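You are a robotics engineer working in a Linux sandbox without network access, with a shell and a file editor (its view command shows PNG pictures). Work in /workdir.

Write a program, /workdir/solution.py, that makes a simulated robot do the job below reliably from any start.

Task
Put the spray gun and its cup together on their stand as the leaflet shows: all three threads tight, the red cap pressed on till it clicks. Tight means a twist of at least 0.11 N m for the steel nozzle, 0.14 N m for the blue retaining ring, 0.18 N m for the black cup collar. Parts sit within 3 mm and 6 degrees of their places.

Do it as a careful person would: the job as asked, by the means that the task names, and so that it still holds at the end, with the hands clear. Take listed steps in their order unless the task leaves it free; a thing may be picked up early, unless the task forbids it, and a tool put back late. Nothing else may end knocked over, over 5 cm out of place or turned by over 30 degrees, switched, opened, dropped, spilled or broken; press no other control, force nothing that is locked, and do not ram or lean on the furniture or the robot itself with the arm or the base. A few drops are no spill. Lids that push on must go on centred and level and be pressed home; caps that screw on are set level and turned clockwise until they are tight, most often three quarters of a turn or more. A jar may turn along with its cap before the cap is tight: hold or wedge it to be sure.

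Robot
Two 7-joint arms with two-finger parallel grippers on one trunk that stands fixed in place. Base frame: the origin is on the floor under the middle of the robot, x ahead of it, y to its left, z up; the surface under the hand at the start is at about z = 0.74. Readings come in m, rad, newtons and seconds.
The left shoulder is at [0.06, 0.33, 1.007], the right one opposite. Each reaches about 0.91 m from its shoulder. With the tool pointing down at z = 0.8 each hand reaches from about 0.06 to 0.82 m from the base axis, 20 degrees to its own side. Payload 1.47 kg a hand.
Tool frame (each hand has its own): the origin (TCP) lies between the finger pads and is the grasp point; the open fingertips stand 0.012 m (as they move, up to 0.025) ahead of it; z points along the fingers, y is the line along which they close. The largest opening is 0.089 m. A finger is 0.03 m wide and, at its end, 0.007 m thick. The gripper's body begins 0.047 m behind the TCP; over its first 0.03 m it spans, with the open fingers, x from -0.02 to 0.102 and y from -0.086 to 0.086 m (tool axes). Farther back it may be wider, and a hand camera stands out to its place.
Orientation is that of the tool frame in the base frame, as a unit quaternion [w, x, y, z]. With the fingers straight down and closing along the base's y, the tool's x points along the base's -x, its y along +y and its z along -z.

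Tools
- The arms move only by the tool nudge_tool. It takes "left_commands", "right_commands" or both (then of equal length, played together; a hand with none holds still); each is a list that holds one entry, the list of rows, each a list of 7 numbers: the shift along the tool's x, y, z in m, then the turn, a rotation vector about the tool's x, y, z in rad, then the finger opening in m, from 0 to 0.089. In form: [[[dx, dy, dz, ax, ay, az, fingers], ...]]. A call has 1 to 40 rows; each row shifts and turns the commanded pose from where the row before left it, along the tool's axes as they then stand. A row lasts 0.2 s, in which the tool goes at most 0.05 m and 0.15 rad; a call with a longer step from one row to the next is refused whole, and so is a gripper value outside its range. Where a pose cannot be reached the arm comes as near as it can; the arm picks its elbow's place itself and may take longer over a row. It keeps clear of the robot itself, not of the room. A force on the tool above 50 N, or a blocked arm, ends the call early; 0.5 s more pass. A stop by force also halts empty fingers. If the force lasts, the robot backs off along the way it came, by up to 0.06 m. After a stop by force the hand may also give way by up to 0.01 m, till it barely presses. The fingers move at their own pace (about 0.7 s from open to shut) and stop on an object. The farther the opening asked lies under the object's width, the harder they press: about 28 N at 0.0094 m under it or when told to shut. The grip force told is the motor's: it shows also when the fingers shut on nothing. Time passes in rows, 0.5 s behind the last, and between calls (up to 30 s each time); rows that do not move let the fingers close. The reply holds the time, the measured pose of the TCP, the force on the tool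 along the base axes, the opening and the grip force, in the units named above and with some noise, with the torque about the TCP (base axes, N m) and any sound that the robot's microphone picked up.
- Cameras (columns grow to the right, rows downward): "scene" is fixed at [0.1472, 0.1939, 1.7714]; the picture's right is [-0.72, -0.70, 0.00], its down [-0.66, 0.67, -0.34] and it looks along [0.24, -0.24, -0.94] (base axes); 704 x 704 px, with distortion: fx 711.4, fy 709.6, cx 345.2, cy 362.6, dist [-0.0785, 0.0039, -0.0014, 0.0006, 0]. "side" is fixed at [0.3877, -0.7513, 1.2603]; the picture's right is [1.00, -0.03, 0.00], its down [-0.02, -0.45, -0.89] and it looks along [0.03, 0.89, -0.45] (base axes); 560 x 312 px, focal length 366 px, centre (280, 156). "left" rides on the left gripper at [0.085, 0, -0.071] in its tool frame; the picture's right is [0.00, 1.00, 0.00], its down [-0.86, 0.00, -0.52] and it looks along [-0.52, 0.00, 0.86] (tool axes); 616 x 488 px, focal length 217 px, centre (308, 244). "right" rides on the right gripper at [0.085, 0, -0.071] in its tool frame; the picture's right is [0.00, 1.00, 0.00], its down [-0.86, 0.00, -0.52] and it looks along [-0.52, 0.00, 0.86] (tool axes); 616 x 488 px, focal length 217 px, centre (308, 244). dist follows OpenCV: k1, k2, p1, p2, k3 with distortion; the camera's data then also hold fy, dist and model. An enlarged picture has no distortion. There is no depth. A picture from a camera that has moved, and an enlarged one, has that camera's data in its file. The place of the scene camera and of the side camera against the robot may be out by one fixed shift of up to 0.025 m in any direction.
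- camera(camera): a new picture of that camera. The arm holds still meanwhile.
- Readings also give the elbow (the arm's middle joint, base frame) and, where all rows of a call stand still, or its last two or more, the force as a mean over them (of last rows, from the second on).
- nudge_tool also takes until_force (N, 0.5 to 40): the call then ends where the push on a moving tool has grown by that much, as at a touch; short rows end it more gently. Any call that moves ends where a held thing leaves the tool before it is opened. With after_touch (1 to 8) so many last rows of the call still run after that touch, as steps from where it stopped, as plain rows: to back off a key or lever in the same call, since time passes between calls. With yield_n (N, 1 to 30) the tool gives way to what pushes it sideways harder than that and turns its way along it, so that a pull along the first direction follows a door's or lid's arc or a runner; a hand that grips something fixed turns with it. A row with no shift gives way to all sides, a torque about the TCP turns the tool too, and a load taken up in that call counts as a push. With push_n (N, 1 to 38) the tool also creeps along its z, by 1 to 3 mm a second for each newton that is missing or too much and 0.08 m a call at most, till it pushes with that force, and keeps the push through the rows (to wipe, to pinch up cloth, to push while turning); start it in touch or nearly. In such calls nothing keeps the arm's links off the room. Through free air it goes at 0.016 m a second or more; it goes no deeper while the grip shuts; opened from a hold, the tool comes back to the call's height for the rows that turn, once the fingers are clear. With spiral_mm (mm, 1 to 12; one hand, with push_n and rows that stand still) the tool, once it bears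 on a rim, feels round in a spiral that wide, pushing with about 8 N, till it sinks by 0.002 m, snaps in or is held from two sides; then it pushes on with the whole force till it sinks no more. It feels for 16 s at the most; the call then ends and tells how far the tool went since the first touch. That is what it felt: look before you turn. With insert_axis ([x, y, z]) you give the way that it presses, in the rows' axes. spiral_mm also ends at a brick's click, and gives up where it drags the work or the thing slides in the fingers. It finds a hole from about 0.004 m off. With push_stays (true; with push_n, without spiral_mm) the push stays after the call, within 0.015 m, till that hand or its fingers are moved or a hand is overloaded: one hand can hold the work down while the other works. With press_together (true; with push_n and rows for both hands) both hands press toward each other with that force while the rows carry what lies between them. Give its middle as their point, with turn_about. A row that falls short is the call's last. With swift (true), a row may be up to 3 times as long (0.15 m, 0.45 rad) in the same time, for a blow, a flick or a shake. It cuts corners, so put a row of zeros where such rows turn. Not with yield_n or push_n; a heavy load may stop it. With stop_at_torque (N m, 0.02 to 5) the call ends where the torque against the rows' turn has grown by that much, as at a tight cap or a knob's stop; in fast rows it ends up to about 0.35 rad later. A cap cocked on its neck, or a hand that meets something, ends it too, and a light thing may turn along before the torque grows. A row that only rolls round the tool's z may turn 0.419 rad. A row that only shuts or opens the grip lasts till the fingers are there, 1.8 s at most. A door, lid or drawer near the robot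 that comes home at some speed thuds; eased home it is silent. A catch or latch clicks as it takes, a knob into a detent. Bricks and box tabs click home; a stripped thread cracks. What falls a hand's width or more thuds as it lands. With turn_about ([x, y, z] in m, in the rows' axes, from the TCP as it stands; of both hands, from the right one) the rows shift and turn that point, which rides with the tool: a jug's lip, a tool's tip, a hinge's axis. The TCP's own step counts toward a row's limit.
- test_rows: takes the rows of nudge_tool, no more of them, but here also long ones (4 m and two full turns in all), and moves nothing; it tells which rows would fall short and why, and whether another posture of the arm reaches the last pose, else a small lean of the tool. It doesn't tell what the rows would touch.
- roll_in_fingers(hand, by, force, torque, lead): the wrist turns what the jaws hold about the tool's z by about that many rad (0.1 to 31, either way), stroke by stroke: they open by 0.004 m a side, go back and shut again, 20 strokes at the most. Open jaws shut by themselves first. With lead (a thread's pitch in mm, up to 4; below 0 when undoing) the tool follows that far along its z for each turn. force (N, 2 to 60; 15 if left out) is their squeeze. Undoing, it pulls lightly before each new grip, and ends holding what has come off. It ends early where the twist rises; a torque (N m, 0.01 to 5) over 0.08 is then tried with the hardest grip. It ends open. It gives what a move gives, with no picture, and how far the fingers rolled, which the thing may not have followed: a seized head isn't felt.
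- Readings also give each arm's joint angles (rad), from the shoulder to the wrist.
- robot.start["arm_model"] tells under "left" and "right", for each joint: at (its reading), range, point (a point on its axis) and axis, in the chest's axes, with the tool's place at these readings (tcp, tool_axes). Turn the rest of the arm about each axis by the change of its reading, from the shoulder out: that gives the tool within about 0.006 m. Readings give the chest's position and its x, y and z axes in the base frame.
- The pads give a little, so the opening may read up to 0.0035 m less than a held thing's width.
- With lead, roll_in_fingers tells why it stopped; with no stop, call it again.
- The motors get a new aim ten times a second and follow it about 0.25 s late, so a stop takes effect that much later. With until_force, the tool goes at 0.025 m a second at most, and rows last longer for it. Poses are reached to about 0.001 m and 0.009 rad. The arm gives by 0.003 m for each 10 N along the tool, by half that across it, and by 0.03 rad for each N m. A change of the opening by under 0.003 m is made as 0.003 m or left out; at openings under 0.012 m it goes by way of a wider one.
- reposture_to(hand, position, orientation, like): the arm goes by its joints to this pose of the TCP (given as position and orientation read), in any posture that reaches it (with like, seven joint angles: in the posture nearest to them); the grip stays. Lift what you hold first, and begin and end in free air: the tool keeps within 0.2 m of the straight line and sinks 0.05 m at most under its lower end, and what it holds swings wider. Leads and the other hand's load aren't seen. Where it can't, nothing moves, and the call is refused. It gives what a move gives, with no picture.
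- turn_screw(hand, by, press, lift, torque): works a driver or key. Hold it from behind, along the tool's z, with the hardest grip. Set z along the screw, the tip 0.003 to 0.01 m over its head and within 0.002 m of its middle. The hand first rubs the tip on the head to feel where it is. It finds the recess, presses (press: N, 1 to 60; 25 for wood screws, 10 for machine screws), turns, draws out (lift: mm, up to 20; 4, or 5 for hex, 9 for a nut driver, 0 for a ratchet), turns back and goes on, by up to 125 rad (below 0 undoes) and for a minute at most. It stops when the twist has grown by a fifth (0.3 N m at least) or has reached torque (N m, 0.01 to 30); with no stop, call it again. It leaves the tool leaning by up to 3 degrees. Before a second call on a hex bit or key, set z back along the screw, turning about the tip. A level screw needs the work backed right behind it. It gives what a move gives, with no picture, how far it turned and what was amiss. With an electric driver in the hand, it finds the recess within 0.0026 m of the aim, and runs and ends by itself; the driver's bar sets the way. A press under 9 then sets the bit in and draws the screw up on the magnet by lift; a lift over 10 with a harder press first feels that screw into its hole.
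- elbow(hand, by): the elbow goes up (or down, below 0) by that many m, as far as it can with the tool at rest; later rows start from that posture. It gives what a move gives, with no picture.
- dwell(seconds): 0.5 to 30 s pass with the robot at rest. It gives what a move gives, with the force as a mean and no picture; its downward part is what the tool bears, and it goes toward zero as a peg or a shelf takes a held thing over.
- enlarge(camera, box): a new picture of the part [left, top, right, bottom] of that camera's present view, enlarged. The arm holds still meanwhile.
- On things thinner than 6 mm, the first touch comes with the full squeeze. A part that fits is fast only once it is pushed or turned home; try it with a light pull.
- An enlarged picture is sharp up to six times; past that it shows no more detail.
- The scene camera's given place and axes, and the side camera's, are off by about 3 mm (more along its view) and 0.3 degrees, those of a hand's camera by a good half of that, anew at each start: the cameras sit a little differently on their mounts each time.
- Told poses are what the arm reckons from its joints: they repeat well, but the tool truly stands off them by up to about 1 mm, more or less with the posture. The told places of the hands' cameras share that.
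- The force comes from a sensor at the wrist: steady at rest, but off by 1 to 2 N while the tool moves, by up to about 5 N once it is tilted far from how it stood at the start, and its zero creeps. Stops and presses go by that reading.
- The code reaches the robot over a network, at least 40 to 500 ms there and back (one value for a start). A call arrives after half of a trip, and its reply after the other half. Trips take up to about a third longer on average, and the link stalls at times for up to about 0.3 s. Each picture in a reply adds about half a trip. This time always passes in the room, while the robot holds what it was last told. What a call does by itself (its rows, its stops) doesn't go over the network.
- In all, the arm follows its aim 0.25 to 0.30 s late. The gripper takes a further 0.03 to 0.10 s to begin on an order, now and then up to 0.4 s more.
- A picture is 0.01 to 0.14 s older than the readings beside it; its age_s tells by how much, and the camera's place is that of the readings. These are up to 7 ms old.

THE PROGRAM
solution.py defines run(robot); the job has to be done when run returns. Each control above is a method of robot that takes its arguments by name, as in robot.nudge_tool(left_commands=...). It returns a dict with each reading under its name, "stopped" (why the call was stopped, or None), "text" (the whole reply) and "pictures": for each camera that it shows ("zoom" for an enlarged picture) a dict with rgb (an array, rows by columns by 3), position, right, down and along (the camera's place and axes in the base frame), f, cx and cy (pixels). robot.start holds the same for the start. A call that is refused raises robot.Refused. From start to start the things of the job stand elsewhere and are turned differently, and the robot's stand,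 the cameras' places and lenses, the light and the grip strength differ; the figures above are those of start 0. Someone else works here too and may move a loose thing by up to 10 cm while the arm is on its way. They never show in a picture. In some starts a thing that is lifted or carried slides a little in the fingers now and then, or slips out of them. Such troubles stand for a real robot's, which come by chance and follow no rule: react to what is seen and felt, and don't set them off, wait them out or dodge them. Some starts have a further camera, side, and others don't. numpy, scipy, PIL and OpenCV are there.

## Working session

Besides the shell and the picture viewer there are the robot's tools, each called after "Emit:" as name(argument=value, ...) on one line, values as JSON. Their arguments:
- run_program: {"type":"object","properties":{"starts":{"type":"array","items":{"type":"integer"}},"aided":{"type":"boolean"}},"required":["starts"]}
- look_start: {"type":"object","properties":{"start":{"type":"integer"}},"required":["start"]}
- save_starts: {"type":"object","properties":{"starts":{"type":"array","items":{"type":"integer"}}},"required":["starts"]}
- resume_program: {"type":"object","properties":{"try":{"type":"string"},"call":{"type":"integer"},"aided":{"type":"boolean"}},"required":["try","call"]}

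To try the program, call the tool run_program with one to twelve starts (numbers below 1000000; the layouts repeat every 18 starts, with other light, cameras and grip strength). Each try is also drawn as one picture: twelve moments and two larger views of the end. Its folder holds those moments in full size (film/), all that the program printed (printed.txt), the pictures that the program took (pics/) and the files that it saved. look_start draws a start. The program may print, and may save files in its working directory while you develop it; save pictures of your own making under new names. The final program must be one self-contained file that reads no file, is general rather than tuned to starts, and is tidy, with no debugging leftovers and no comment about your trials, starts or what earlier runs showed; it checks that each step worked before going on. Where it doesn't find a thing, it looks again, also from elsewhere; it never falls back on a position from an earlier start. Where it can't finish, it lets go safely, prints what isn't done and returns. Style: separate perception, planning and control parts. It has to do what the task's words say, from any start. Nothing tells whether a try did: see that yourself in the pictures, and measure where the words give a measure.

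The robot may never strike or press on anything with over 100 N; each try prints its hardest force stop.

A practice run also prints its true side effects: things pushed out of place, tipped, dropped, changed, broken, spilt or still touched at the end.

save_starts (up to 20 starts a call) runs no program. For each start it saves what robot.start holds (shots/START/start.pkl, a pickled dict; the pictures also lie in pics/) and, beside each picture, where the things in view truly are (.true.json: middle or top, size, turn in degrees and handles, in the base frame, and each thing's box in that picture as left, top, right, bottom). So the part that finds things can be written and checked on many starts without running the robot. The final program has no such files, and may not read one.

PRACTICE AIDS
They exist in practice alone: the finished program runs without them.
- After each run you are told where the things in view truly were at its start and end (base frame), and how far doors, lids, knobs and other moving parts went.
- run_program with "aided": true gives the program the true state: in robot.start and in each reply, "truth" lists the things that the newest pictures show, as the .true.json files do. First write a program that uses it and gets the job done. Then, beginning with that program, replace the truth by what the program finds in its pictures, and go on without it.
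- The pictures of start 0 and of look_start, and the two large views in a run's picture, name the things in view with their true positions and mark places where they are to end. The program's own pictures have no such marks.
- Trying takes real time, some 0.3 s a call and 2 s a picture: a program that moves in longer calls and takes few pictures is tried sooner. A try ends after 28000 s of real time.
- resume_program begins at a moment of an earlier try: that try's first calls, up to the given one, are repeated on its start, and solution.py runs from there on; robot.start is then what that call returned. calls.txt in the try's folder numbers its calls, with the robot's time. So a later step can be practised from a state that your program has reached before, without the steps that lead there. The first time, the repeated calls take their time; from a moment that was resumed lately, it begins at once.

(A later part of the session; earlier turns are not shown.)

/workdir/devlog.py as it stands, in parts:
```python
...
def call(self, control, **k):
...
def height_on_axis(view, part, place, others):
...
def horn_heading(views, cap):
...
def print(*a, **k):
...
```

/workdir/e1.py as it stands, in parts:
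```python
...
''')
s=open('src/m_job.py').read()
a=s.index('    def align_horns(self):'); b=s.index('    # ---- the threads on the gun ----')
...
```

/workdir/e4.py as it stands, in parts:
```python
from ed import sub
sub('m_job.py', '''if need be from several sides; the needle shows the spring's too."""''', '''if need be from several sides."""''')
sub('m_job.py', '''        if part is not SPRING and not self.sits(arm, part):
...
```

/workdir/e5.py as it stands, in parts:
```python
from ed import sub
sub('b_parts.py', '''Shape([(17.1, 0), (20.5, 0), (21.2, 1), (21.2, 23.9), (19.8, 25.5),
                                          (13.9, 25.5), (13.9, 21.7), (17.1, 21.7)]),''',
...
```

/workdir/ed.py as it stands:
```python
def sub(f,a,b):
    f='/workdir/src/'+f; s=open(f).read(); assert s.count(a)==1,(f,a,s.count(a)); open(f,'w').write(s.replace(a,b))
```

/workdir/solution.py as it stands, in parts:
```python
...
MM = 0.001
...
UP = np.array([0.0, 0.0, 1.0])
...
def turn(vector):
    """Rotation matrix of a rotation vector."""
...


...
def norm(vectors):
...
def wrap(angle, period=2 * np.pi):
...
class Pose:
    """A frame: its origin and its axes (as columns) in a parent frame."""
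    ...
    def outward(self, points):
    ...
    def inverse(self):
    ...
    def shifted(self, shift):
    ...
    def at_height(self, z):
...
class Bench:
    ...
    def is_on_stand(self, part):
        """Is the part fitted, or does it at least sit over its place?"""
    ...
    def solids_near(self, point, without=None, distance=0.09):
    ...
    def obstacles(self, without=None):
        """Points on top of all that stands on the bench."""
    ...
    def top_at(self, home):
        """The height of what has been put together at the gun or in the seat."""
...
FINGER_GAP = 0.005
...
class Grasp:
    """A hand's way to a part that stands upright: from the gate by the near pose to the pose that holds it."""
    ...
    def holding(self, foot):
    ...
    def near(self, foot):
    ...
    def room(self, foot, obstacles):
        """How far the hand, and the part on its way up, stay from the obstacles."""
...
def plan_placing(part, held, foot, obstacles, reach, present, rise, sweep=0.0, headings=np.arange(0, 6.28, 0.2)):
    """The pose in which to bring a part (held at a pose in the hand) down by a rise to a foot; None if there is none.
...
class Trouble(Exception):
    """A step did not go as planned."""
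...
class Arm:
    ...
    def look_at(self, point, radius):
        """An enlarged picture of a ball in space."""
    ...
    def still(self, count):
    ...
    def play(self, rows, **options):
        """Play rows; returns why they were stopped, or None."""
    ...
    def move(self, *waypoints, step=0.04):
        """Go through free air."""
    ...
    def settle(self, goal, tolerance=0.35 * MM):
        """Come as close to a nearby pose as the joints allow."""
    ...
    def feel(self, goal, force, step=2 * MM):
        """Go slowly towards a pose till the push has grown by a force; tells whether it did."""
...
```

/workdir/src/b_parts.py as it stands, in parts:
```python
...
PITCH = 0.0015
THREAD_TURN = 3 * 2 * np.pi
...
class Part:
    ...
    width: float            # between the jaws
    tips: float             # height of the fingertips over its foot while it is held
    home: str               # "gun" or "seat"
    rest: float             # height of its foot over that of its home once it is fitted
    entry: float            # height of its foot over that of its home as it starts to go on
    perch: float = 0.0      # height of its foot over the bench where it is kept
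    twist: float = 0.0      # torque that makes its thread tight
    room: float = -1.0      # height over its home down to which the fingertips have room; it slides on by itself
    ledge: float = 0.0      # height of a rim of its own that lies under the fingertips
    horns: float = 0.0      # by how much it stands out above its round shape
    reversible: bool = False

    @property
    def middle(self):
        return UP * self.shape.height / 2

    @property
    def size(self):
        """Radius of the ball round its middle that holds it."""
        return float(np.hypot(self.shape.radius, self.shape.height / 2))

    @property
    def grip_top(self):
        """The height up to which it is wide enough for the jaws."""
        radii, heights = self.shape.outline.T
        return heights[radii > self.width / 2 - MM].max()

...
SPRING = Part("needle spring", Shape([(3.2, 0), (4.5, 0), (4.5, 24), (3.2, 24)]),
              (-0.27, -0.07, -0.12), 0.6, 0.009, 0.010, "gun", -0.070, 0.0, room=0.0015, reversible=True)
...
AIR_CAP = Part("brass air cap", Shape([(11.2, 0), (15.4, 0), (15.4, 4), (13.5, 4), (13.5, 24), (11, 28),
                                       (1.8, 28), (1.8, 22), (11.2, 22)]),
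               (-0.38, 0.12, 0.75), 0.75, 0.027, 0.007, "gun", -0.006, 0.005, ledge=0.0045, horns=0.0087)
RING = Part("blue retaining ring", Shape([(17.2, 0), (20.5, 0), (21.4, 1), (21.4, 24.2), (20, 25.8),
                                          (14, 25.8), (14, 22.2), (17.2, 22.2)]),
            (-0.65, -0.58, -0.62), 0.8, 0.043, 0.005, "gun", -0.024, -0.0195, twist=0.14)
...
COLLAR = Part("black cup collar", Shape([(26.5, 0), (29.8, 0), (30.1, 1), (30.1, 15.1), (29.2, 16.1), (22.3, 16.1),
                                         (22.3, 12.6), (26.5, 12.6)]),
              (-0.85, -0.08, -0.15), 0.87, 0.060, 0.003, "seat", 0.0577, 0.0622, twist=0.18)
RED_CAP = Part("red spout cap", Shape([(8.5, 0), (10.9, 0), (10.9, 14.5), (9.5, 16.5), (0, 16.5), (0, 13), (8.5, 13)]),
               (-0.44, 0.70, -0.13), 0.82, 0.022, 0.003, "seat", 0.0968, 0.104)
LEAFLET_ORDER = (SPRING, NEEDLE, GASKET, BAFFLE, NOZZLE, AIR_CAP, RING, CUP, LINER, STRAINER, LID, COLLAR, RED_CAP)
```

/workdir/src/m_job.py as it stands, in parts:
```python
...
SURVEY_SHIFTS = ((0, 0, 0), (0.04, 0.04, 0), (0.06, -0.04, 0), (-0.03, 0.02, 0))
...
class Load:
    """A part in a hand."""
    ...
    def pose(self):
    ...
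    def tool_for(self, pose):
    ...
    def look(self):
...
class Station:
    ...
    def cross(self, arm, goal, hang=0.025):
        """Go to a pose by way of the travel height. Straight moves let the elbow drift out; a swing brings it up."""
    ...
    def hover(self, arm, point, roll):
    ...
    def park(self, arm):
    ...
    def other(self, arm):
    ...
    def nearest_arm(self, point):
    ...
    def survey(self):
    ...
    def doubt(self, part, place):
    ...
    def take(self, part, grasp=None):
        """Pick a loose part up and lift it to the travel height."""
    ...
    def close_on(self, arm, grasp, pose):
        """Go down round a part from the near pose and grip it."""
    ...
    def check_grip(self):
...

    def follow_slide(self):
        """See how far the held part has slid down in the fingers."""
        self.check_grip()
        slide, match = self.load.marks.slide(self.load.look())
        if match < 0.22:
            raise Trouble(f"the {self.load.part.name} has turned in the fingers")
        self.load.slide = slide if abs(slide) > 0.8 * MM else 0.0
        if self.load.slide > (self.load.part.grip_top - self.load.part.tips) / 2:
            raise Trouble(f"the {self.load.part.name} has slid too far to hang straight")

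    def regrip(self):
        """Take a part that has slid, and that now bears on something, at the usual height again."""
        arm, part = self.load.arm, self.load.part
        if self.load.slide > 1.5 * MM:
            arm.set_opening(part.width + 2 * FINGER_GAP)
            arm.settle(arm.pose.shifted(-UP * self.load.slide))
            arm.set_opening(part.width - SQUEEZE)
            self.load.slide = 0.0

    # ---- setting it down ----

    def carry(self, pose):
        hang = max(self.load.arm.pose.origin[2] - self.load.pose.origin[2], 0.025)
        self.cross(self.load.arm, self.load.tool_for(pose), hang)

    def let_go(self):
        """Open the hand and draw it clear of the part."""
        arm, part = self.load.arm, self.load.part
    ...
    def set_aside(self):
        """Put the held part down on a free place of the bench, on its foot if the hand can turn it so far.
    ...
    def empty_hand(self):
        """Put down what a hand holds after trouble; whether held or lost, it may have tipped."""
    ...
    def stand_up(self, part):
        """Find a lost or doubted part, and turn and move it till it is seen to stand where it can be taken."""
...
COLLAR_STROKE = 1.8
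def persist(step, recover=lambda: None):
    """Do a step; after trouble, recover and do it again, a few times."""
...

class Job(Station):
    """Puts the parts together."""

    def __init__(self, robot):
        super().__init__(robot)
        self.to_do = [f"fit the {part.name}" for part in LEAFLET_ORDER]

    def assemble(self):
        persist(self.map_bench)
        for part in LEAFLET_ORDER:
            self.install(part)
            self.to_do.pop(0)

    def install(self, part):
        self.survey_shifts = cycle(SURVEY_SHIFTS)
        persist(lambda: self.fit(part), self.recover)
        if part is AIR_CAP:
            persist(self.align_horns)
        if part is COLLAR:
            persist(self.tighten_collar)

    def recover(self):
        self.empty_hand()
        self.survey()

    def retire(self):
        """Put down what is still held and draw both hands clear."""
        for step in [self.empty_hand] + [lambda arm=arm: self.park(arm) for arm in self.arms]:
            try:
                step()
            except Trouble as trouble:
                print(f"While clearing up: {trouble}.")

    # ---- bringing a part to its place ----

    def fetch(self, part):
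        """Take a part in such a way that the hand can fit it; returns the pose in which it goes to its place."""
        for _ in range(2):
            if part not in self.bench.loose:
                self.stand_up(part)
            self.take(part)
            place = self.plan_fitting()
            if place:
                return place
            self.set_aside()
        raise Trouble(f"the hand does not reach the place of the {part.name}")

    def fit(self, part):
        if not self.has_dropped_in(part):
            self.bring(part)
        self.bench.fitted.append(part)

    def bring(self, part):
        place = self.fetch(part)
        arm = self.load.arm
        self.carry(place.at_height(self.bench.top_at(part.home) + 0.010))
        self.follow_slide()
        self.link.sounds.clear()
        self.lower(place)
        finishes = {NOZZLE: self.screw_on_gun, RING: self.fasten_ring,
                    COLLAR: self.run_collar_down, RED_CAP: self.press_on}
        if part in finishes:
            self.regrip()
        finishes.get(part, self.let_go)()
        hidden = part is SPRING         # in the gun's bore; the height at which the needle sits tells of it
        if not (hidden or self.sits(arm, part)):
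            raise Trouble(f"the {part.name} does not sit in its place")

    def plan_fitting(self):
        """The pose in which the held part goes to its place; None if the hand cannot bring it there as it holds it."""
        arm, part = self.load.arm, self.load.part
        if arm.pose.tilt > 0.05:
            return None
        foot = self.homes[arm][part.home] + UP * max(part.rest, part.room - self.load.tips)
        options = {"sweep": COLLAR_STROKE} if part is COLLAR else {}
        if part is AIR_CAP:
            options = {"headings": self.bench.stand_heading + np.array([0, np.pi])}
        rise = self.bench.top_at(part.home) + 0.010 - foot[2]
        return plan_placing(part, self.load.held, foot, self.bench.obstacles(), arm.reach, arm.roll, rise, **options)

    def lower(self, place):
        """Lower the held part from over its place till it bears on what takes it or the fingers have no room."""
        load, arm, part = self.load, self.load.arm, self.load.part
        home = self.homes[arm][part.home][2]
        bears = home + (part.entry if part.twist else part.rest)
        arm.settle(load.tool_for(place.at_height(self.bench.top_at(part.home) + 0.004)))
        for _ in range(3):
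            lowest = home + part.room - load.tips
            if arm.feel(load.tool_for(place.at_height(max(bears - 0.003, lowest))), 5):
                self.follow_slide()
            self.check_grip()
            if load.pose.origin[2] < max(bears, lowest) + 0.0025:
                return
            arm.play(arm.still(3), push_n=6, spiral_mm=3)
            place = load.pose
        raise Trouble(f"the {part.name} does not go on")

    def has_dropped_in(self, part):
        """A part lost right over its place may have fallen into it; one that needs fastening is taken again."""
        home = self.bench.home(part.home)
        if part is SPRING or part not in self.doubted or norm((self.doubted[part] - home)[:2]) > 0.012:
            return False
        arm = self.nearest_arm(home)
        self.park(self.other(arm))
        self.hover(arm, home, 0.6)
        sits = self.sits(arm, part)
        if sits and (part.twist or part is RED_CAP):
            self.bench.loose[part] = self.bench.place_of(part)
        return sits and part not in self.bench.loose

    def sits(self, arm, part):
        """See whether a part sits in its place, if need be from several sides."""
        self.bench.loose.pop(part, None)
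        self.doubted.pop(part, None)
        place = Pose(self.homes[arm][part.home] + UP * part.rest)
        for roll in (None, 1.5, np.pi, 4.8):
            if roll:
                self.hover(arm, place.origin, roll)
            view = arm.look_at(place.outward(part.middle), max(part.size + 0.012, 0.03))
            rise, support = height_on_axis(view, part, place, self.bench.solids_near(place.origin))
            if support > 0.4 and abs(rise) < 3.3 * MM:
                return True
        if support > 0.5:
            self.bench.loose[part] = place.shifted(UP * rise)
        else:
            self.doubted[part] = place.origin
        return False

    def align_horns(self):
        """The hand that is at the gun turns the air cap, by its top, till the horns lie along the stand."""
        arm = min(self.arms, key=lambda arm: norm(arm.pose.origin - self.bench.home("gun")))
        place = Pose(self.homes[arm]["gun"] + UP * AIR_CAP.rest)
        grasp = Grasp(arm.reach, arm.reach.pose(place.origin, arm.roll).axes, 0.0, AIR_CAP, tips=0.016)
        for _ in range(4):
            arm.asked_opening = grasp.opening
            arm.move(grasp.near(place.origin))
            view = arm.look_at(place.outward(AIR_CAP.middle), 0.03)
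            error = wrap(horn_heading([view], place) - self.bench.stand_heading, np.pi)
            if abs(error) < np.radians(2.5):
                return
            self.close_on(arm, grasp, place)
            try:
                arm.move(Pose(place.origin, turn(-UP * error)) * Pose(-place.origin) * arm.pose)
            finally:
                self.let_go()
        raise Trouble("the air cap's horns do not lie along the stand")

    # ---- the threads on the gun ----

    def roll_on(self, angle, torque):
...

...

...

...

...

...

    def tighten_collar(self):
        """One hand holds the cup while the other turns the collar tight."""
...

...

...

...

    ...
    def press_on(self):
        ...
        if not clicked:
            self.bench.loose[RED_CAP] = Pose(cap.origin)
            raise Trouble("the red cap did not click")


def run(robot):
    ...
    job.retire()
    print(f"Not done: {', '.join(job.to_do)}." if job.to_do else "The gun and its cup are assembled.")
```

```bash
cd /workdir; cat > e6.py <<'EOF'
from ed import sub
s=open('src/m_job.py').read()
a=s.index('class Job(Station):'); b=s.index('    def tighten_collar(self):')
s=s[:a]+'''class Job(Station):
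    """Puts the parts together."""

    @property
    def unfitted(self):
        return [part for part in LEAFLET_ORDER if not (self.bench and part in self.bench.fitted)]

    def assemble(self):
        persist(self.map_bench)
        for part in LEAFLET_ORDER:
            self.install(part)

    def install(self, part):
        """Fit a part, and before it any earlier one that has come off again."""
        def step():
            while part in self.unfitted:
                self.fit(self.unfitted[0])

        self.survey_shifts = cycle(SURVEY_SHIFTS)
        persist(step, self.recover)

    def fit(self, part):
        """Bring a part to its place unless it has got there already, fasten it and see that it sits."""
        if not self.is_in_place(part):
            self.bring(part)
        self.doubt(part, self.bench.home(part.home))
        if part in (AIR_CAP, RING):     # the ring may turn the air cap on its way down
            self.align_horns()
        if part.twist or part is RED_CAP:
            self.fasten(part)
        if part is COLLAR:
            self.tighten_collar()
        if not self.sits(part):
            raise Trouble(f"the {part.name} does not sit in its place")
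        self.bench.fitted.append(part)

    def recover(self):
        load = self.load
        home = load and load.part.home
        stuck = load and self.is_over(home, load.pose.origin) and load.pose.origin[2] < self.bench.top_at(home)
        self.empty_hand()
        if stuck:
            self.recheck(home)
        self.survey()

    def retire(self):
        """Put down what is still held and draw both hands clear."""
        for step in [self.empty_hand] + [lambda arm=arm: self.park(arm) for arm in self.arms]:
            try:
                step()
            except Trouble as trouble:
                print(f"While clearing up: {trouble}.")

    # ---- checking what is on the stand ----

    def is_over(self, home, point):
        return norm((point - self.bench.home(home))[:2]) < 0.012

    def hand_at(self, home):
        """The arm whose hand is over the gun or the seat; if there is none, the nearer one goes there."""
        point = self.bench.home(home)
        there = [arm for arm in self.arms if self.is_over(home, arm.pose.origin)]
        arm = there[0] if there else self.nearest_arm(point)
        self.park(self.other(arm))
        if not there:
            self.hover(arm, point, 0.6)
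        return arm

    def sits(self, part):
        """See whether a part sits in its place, if need be from several sides."""
        self.bench.loose.pop(part, None)
        self.doubted.pop(part, None)
        if part is SPRING:              # hidden in the gun's bore; the height at which the needle sits tells of it
            return True
        arm = self.hand_at(part.home)
        place = Pose(self.homes[arm][part.home] + UP * part.rest)
        for roll in (None, 1.5, np.pi, 4.8):
            if roll:
                self.hover(arm, place.origin, roll)
            view = arm.look_at(place.outward(part.middle), max(part.size + 0.012, 0.03))
            rise, support = height_on_axis(view, part, place, self.bench.solids_near(place.origin))
            if support > 0.4 and abs(rise) < 3.3 * MM:
                return True
        if support > 0.5:
            self.bench.loose[part] = place.shifted(UP * rise)
        else:
            self.doubted[part] = place.origin
        return False

    def is_in_place(self, part):
        """Does a part bear on what takes it already? One that was lost over its place may have fallen into it."""
        if part is not SPRING and part in self.doubted and self.is_over(part.home, self.doubted[part]):
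            if self.sits(part):
                return True
        bears = self.bench.home(part.home)[2] + part.bearing
        return self.bench.is_on_stand(part) and self.bench.loose[part].origin[2] < bears + 0.0025

    def recheck(self, home):
        """A part that was drawn off again may have taken along those that were fitted before it."""
        for part in reversed(LEAFLET_ORDER):
            if part.home == home and part in self.bench.fitted:
                self.bench.fitted.remove(part)
                if self.sits(part):
                    self.bench.fitted.append(part)
                    return

    # ---- bringing a part to its place ----

    def bring(self, part):
        place = self.fetch(part)
        self.carry(place.at_height(self.bench.top_at(part.home) + 0.010))
        if not self.follow_slide():
            raise Trouble(f"the {part.name} has shifted in the fingers")
        self.link.sounds.clear()
        self.lower(place)
        self.let_go()

    def fetch(self, part):
        """Take a part in such a way that the hand can fit it; returns the pose in which it goes to its place."""
        for _ in range(2):
            if part not in self.bench.loose:
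                self.stand_up(part)
            self.take(part)
            place = self.plan_fitting(self.load)
            if place:
                return place
            self.set_aside()
        raise Trouble(f"the hand does not reach the place of the {part.name}")

    def plan_fitting(self, load):
        """The pose in which a held part goes to its place; None if the hand cannot bring it there as it holds it."""
        arm, part = load.arm, load.part
        if load.taken_at.tilt > 0.05:
            return None
        foot = self.homes[arm][part.home] + UP * max(part.rest, part.room - load.tips)
        options = {"sweep": COLLAR_STROKE} if part is COLLAR else {}
        if part is AIR_CAP:
            options = {"headings": self.bench.stand_heading + np.array([0, np.pi])}
        rise = self.bench.top_at(part.home) + 0.010 - foot[2]
        return plan_placing(part, load.held, foot, self.bench.obstacles(), arm.reach, arm.roll, rise, **options)

    def lower(self, place):
        """Lower the held part from over its place till it bears on what takes it or the fingers have no room."""
        load, arm, part = self.load, self.load.arm, self.load.part
        home = self.homes[arm][part.home][2]
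        bears = home + part.bearing
        arm.settle(load.tool_for(place.at_height(self.bench.top_at(part.home) + 0.004)))
        for _ in range(3):
            lowest = home + part.room - load.tips
            touched = arm.feel(load.tool_for(place.at_height(max(bears - 0.003, lowest))), 5)
            straight = not touched or self.follow_slide()
            self.check_grip()
            if load.pose.origin[2] < max(bears, lowest) + part.settles:
                return
            if not straight:
                break
            arm.play(arm.still(3), push_n=6, spiral_mm=3)
            place = load.pose
        raise Trouble(f"the {part.name} does not go on")

    def align_horns(self):
        """Turn the air cap on the gun, by its top, till its horns lie along the stand."""
        arm = self.hand_at("gun")
        place = Pose(self.homes[arm]["gun"] + UP * AIR_CAP.rest)
        grasp = Grasp(arm.reach, arm.reach.pose(place.origin, arm.roll).axes, 0.0, AIR_CAP, tips=0.016)
        for _ in range(4):
            arm.asked_opening = max(arm.asked_opening, grasp.opening)
            arm.move(grasp.near(place.origin))
            view = arm.look_at(place.outward(AIR_CAP.middle), 0.03)
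            error = wrap(horn_heading([view], place) - self.bench.stand_heading, np.pi)
            if abs(error) < np.radians(2.5):
                return
            self.close_on(arm, grasp, place)
            try:
                arm.move(Pose(place.origin, turn(-UP * error)) * Pose(-place.origin) * arm.pose)
            finally:
                self.let_go()
        raise Trouble("the air cap's horns do not lie along the stand")

    # ---- fastening it ----

    def fasten(self, part):
        """Screw or press a part home. It is not lifted again, for its thread may have caught."""
        self.grip_in_place(part)
        try:
            {COLLAR: self.run_collar_down, RED_CAP: self.press_on}.get(part, self.screw_on_gun)()
        finally:
            if self.load:
                self.let_go()

    def grip_in_place(self, part):
        """Grip a part that has settled on what takes it, from a side that leaves room to fasten it."""
        arm = self.hand_at(part.home)
        foot = self.homes[arm][part.home] + UP * part.bearing
        grasp = Grasp(arm.reach, arm.reach.pose(foot, arm.roll).axes, 0.0, part, part.tips)
        tool = grasp.holding(foot)
        load = Load(arm, part, tool, tool.inverse() * Pose(foot), part.width)
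        place = self.plan_fitting(load)
        if place is None:
            raise Trouble(f"there is no room for the fingers at the {part.name}")
        grasp.axes, arm.asked_opening = load.tool_for(place).axes, grasp.opening
        self.cross(arm, grasp.near(foot))
        self.close_on(arm, grasp, Pose(foot))

    # ---- the threads on the gun ----

    def roll_on(self, angle, torque):
        """Turn the held part in the fingers; tells how far, and whether the twist rose to the torque."""
        arm = self.load.arm
        reply = self.link.call("roll_in_fingers", hand=arm.side, by=angle, force=20, lead=PITCH / MM, torque=torque)
        arm.asked_opening = self.load.part.width + 2 * FINGER_GAP
        return reply.get("fingers rolled", 0.0), "torque asked" in (reply["stopped"] or "")

    def screw_on_gun(self):
        """Screw a part tight; one that binds too early, or not at all, is turned back to start again."""
        arm, part = self.load.arm, self.load.part
        turned, tight = 0.0, False
        for _ in range(4):
            rolled, tight = self.roll_on(max(THREAD_TURN + 2 - turned, 2), 1.3 * part.twist)
            turned += rolled
            if tight:
                break
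        for _ in range(2):
            tight |= self.roll_on(0.6, 1.9 * part.twist)[1]
        if not tight or turned < THREAD_TURN - 3:
            for _ in range(2):
                self.link.call("roll_in_fingers", hand=arm.side, by=-THREAD_TURN / 2 - 1, force=20, lead=-PITCH / MM)
            raise Trouble(f"the {part.name} did not screw home")

    # ---- the collar ----

    def run_collar_down(self):
        """Spin the collar down its thread, pressing a little so that the cup stays behind."""
        def rows(count, opening, advance=0.0, angle=0.0):
            return [[0, 0, advance / count, 0, 0, angle / count, opening]] * count

        arm, press, lead = self.load.arm, 0.002, PITCH * COLLAR_STROKE / (2 * np.pi)
        shut, clear = COLLAR.width - 0.007, COLLAR.width + 0.008
        forth = rows(1, shut) + rows(1, shut, press) + rows(6, shut, angle=COLLAR_STROKE) + rows(1, shut, lead - press)
        back = rows(1, shut) + rows(1, clear) + rows(5, clear, angle=-COLLAR_STROKE) + rows(1, clear)
        for stroke in range(int(THREAD_TURN / COLLAR_STROKE) + 2):
            if arm.play(back + forth if stroke else forth):
                break

'''+s[b:]
open('src/m_job.py','w').write(s)
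sub('m_job.py','''            self.bench.loose[RED_CAP] = Pose(cap.origin)
''','')
sub('m_job.py','''    print(f"Not done: {', '.join(job.to_do)}." if job.to_do else "The gun and its cup are assembled.")''',
'''    unfitted = ", ".join(part.name for part in job.unfitted)
    print(f"Not fitted and fastened: {unfitted}." if unfitted else "The gun and its cup are assembled.")''')
s=open('src/m_job.py').read()
a=s.index('    def follow_slide(self):'); b=s.index('    # ---- setting it down ----')
s=s[:a]+'''    def follow_slide(self):
        """See how far the held part has slid down in the fingers; tells whether it still hangs straight."""
        self.check_grip()
        load = self.load
        slide, match = load.marks.slide(load.look())
        if match > 0.22:
            load.slide = slide if abs(slide) > 0.8 * MM else 0.0
        return match > 0.22 and load.slide < (load.part.grip_top - load.part.tips) / 2

'''+s[b:]
open('src/m_job.py','w').write(s)
sub('b_parts.py','''    ledge: float = 0.0 ''','''    settles: float = 0.0025     # height over its bearing from which it drops into place when it is let go
    ledge: float = 0.0 ''')
sub('b_parts.py','''    @property
    def size(self):''','''    @property
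    def bearing(self):
        """Height of its foot over that of its home as it lies on what takes it, before any thread is turned."""
        return self.entry if self.twist else self.rest

    @property
    def size(self):''')
sub('b_parts.py','0.0577, 0.0622, twist=0.18)','0.0577, 0.0622, twist=0.18, settles=0.014)')
EOF
python3 e6.py; sed -n 14,36p src/b_parts.py; ./build.sh; awk 'length>120{print FILENAME": "FNR": "length}' solution.py; grep -n "to_do\|regrip" src/*.py devlog.py ex13.py
```

```text
@dataclass(frozen=True, eq=False)
class Part:
    """A loose part. Lengths are in m; the colour is (brightness, red - green, green - blue) against wood."""

    name: str
    shape: Shape
    colour: tuple
    clarity: float          # share of its outline's edges that a picture usually shows
    width: float            # between the jaws
    tips: float             # height of the fingertips over its foot while it is held
    home: str               # "gun" or "seat"
    rest: float             # height of its foot over that of its home once it is fitted
    entry: float            # height of its foot over that of its home as it starts to go on
    perch: float = 0.0      # height of its foot over the bench where it is kept
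    twist: float = 0.0      # torque that makes its thread tight
    room: float = -1.0      # height over its home down to which the fingertips have room; it slides on by itself
    settles: float = 0.0025     # height over its bearing from which it drops into place when it is let go
    ledge: float = 0.0      # height of a rim of its own that lies under the fingertips
    horns: float = 0.0      # by how much it stands out above its round shape
    reversible: bool = False

    @property
2228 solution.py
```

```bash
cd /workdir && ls && wc -l src/*.py
```

```text
__pycache__
a.txt
b.txt
blob.py
build.sh
devlib.py
devlog.py
devsave.py
dv.py
e1.py
e2.py
e3.py
e4.py
e5.py
e6.py
ed.py
ex1.py
ex10.py
ex11.py
ex12.py
ex13.py
ex14.py
ex15.py
ex16.py
ex17.py
ex2.py
ex3.py
ex4.py
ex5.py
ex6.py
ex7.py
ex8.py
ex9.py
final_v1.py
lg.sh
mkresume.py
mont.py
o1.txt
o2.txt
pics
rect.py
runs
shapes0.py
shapes1.py
shapes2.py
shots
solution.py
src
src_ctx5
src_ctx6
src_ctx7
src_ctx8
src_ctx9
start0
t1.py
t10.py
t11.py
t12.py
t13.py
t14.py
t15.py
t16.py
t17.py
t18.py
t19.py
t2.py
t20.py
t21.py
t22.py
t22.sh
t23.py
t24.py
t25.py
t26.py
t27.py
t28.py
t29.py
t3.py
t30.py
t31.py
t32.py
t33.py
t34.py
t35.py
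t36.py
t37.py
t38.py
t39.py
t4.py
t40.py
t5.py
t6.py
t7.py
t8.py
t9.py
truth.py
zp.py
   214 src/a_geometry.py
   133 src/b_parts.py
   194 src/c_fitting.py
   236 src/d_survey.py
    93 src/d_tipped.py
   106 src/e_bench.py
    78 src/g_reach.py
   144 src/h_grasp.py
   178 src/i_righting.py
   165 src/k_arm.py
   687 src/m_job.py
  2228 total
```

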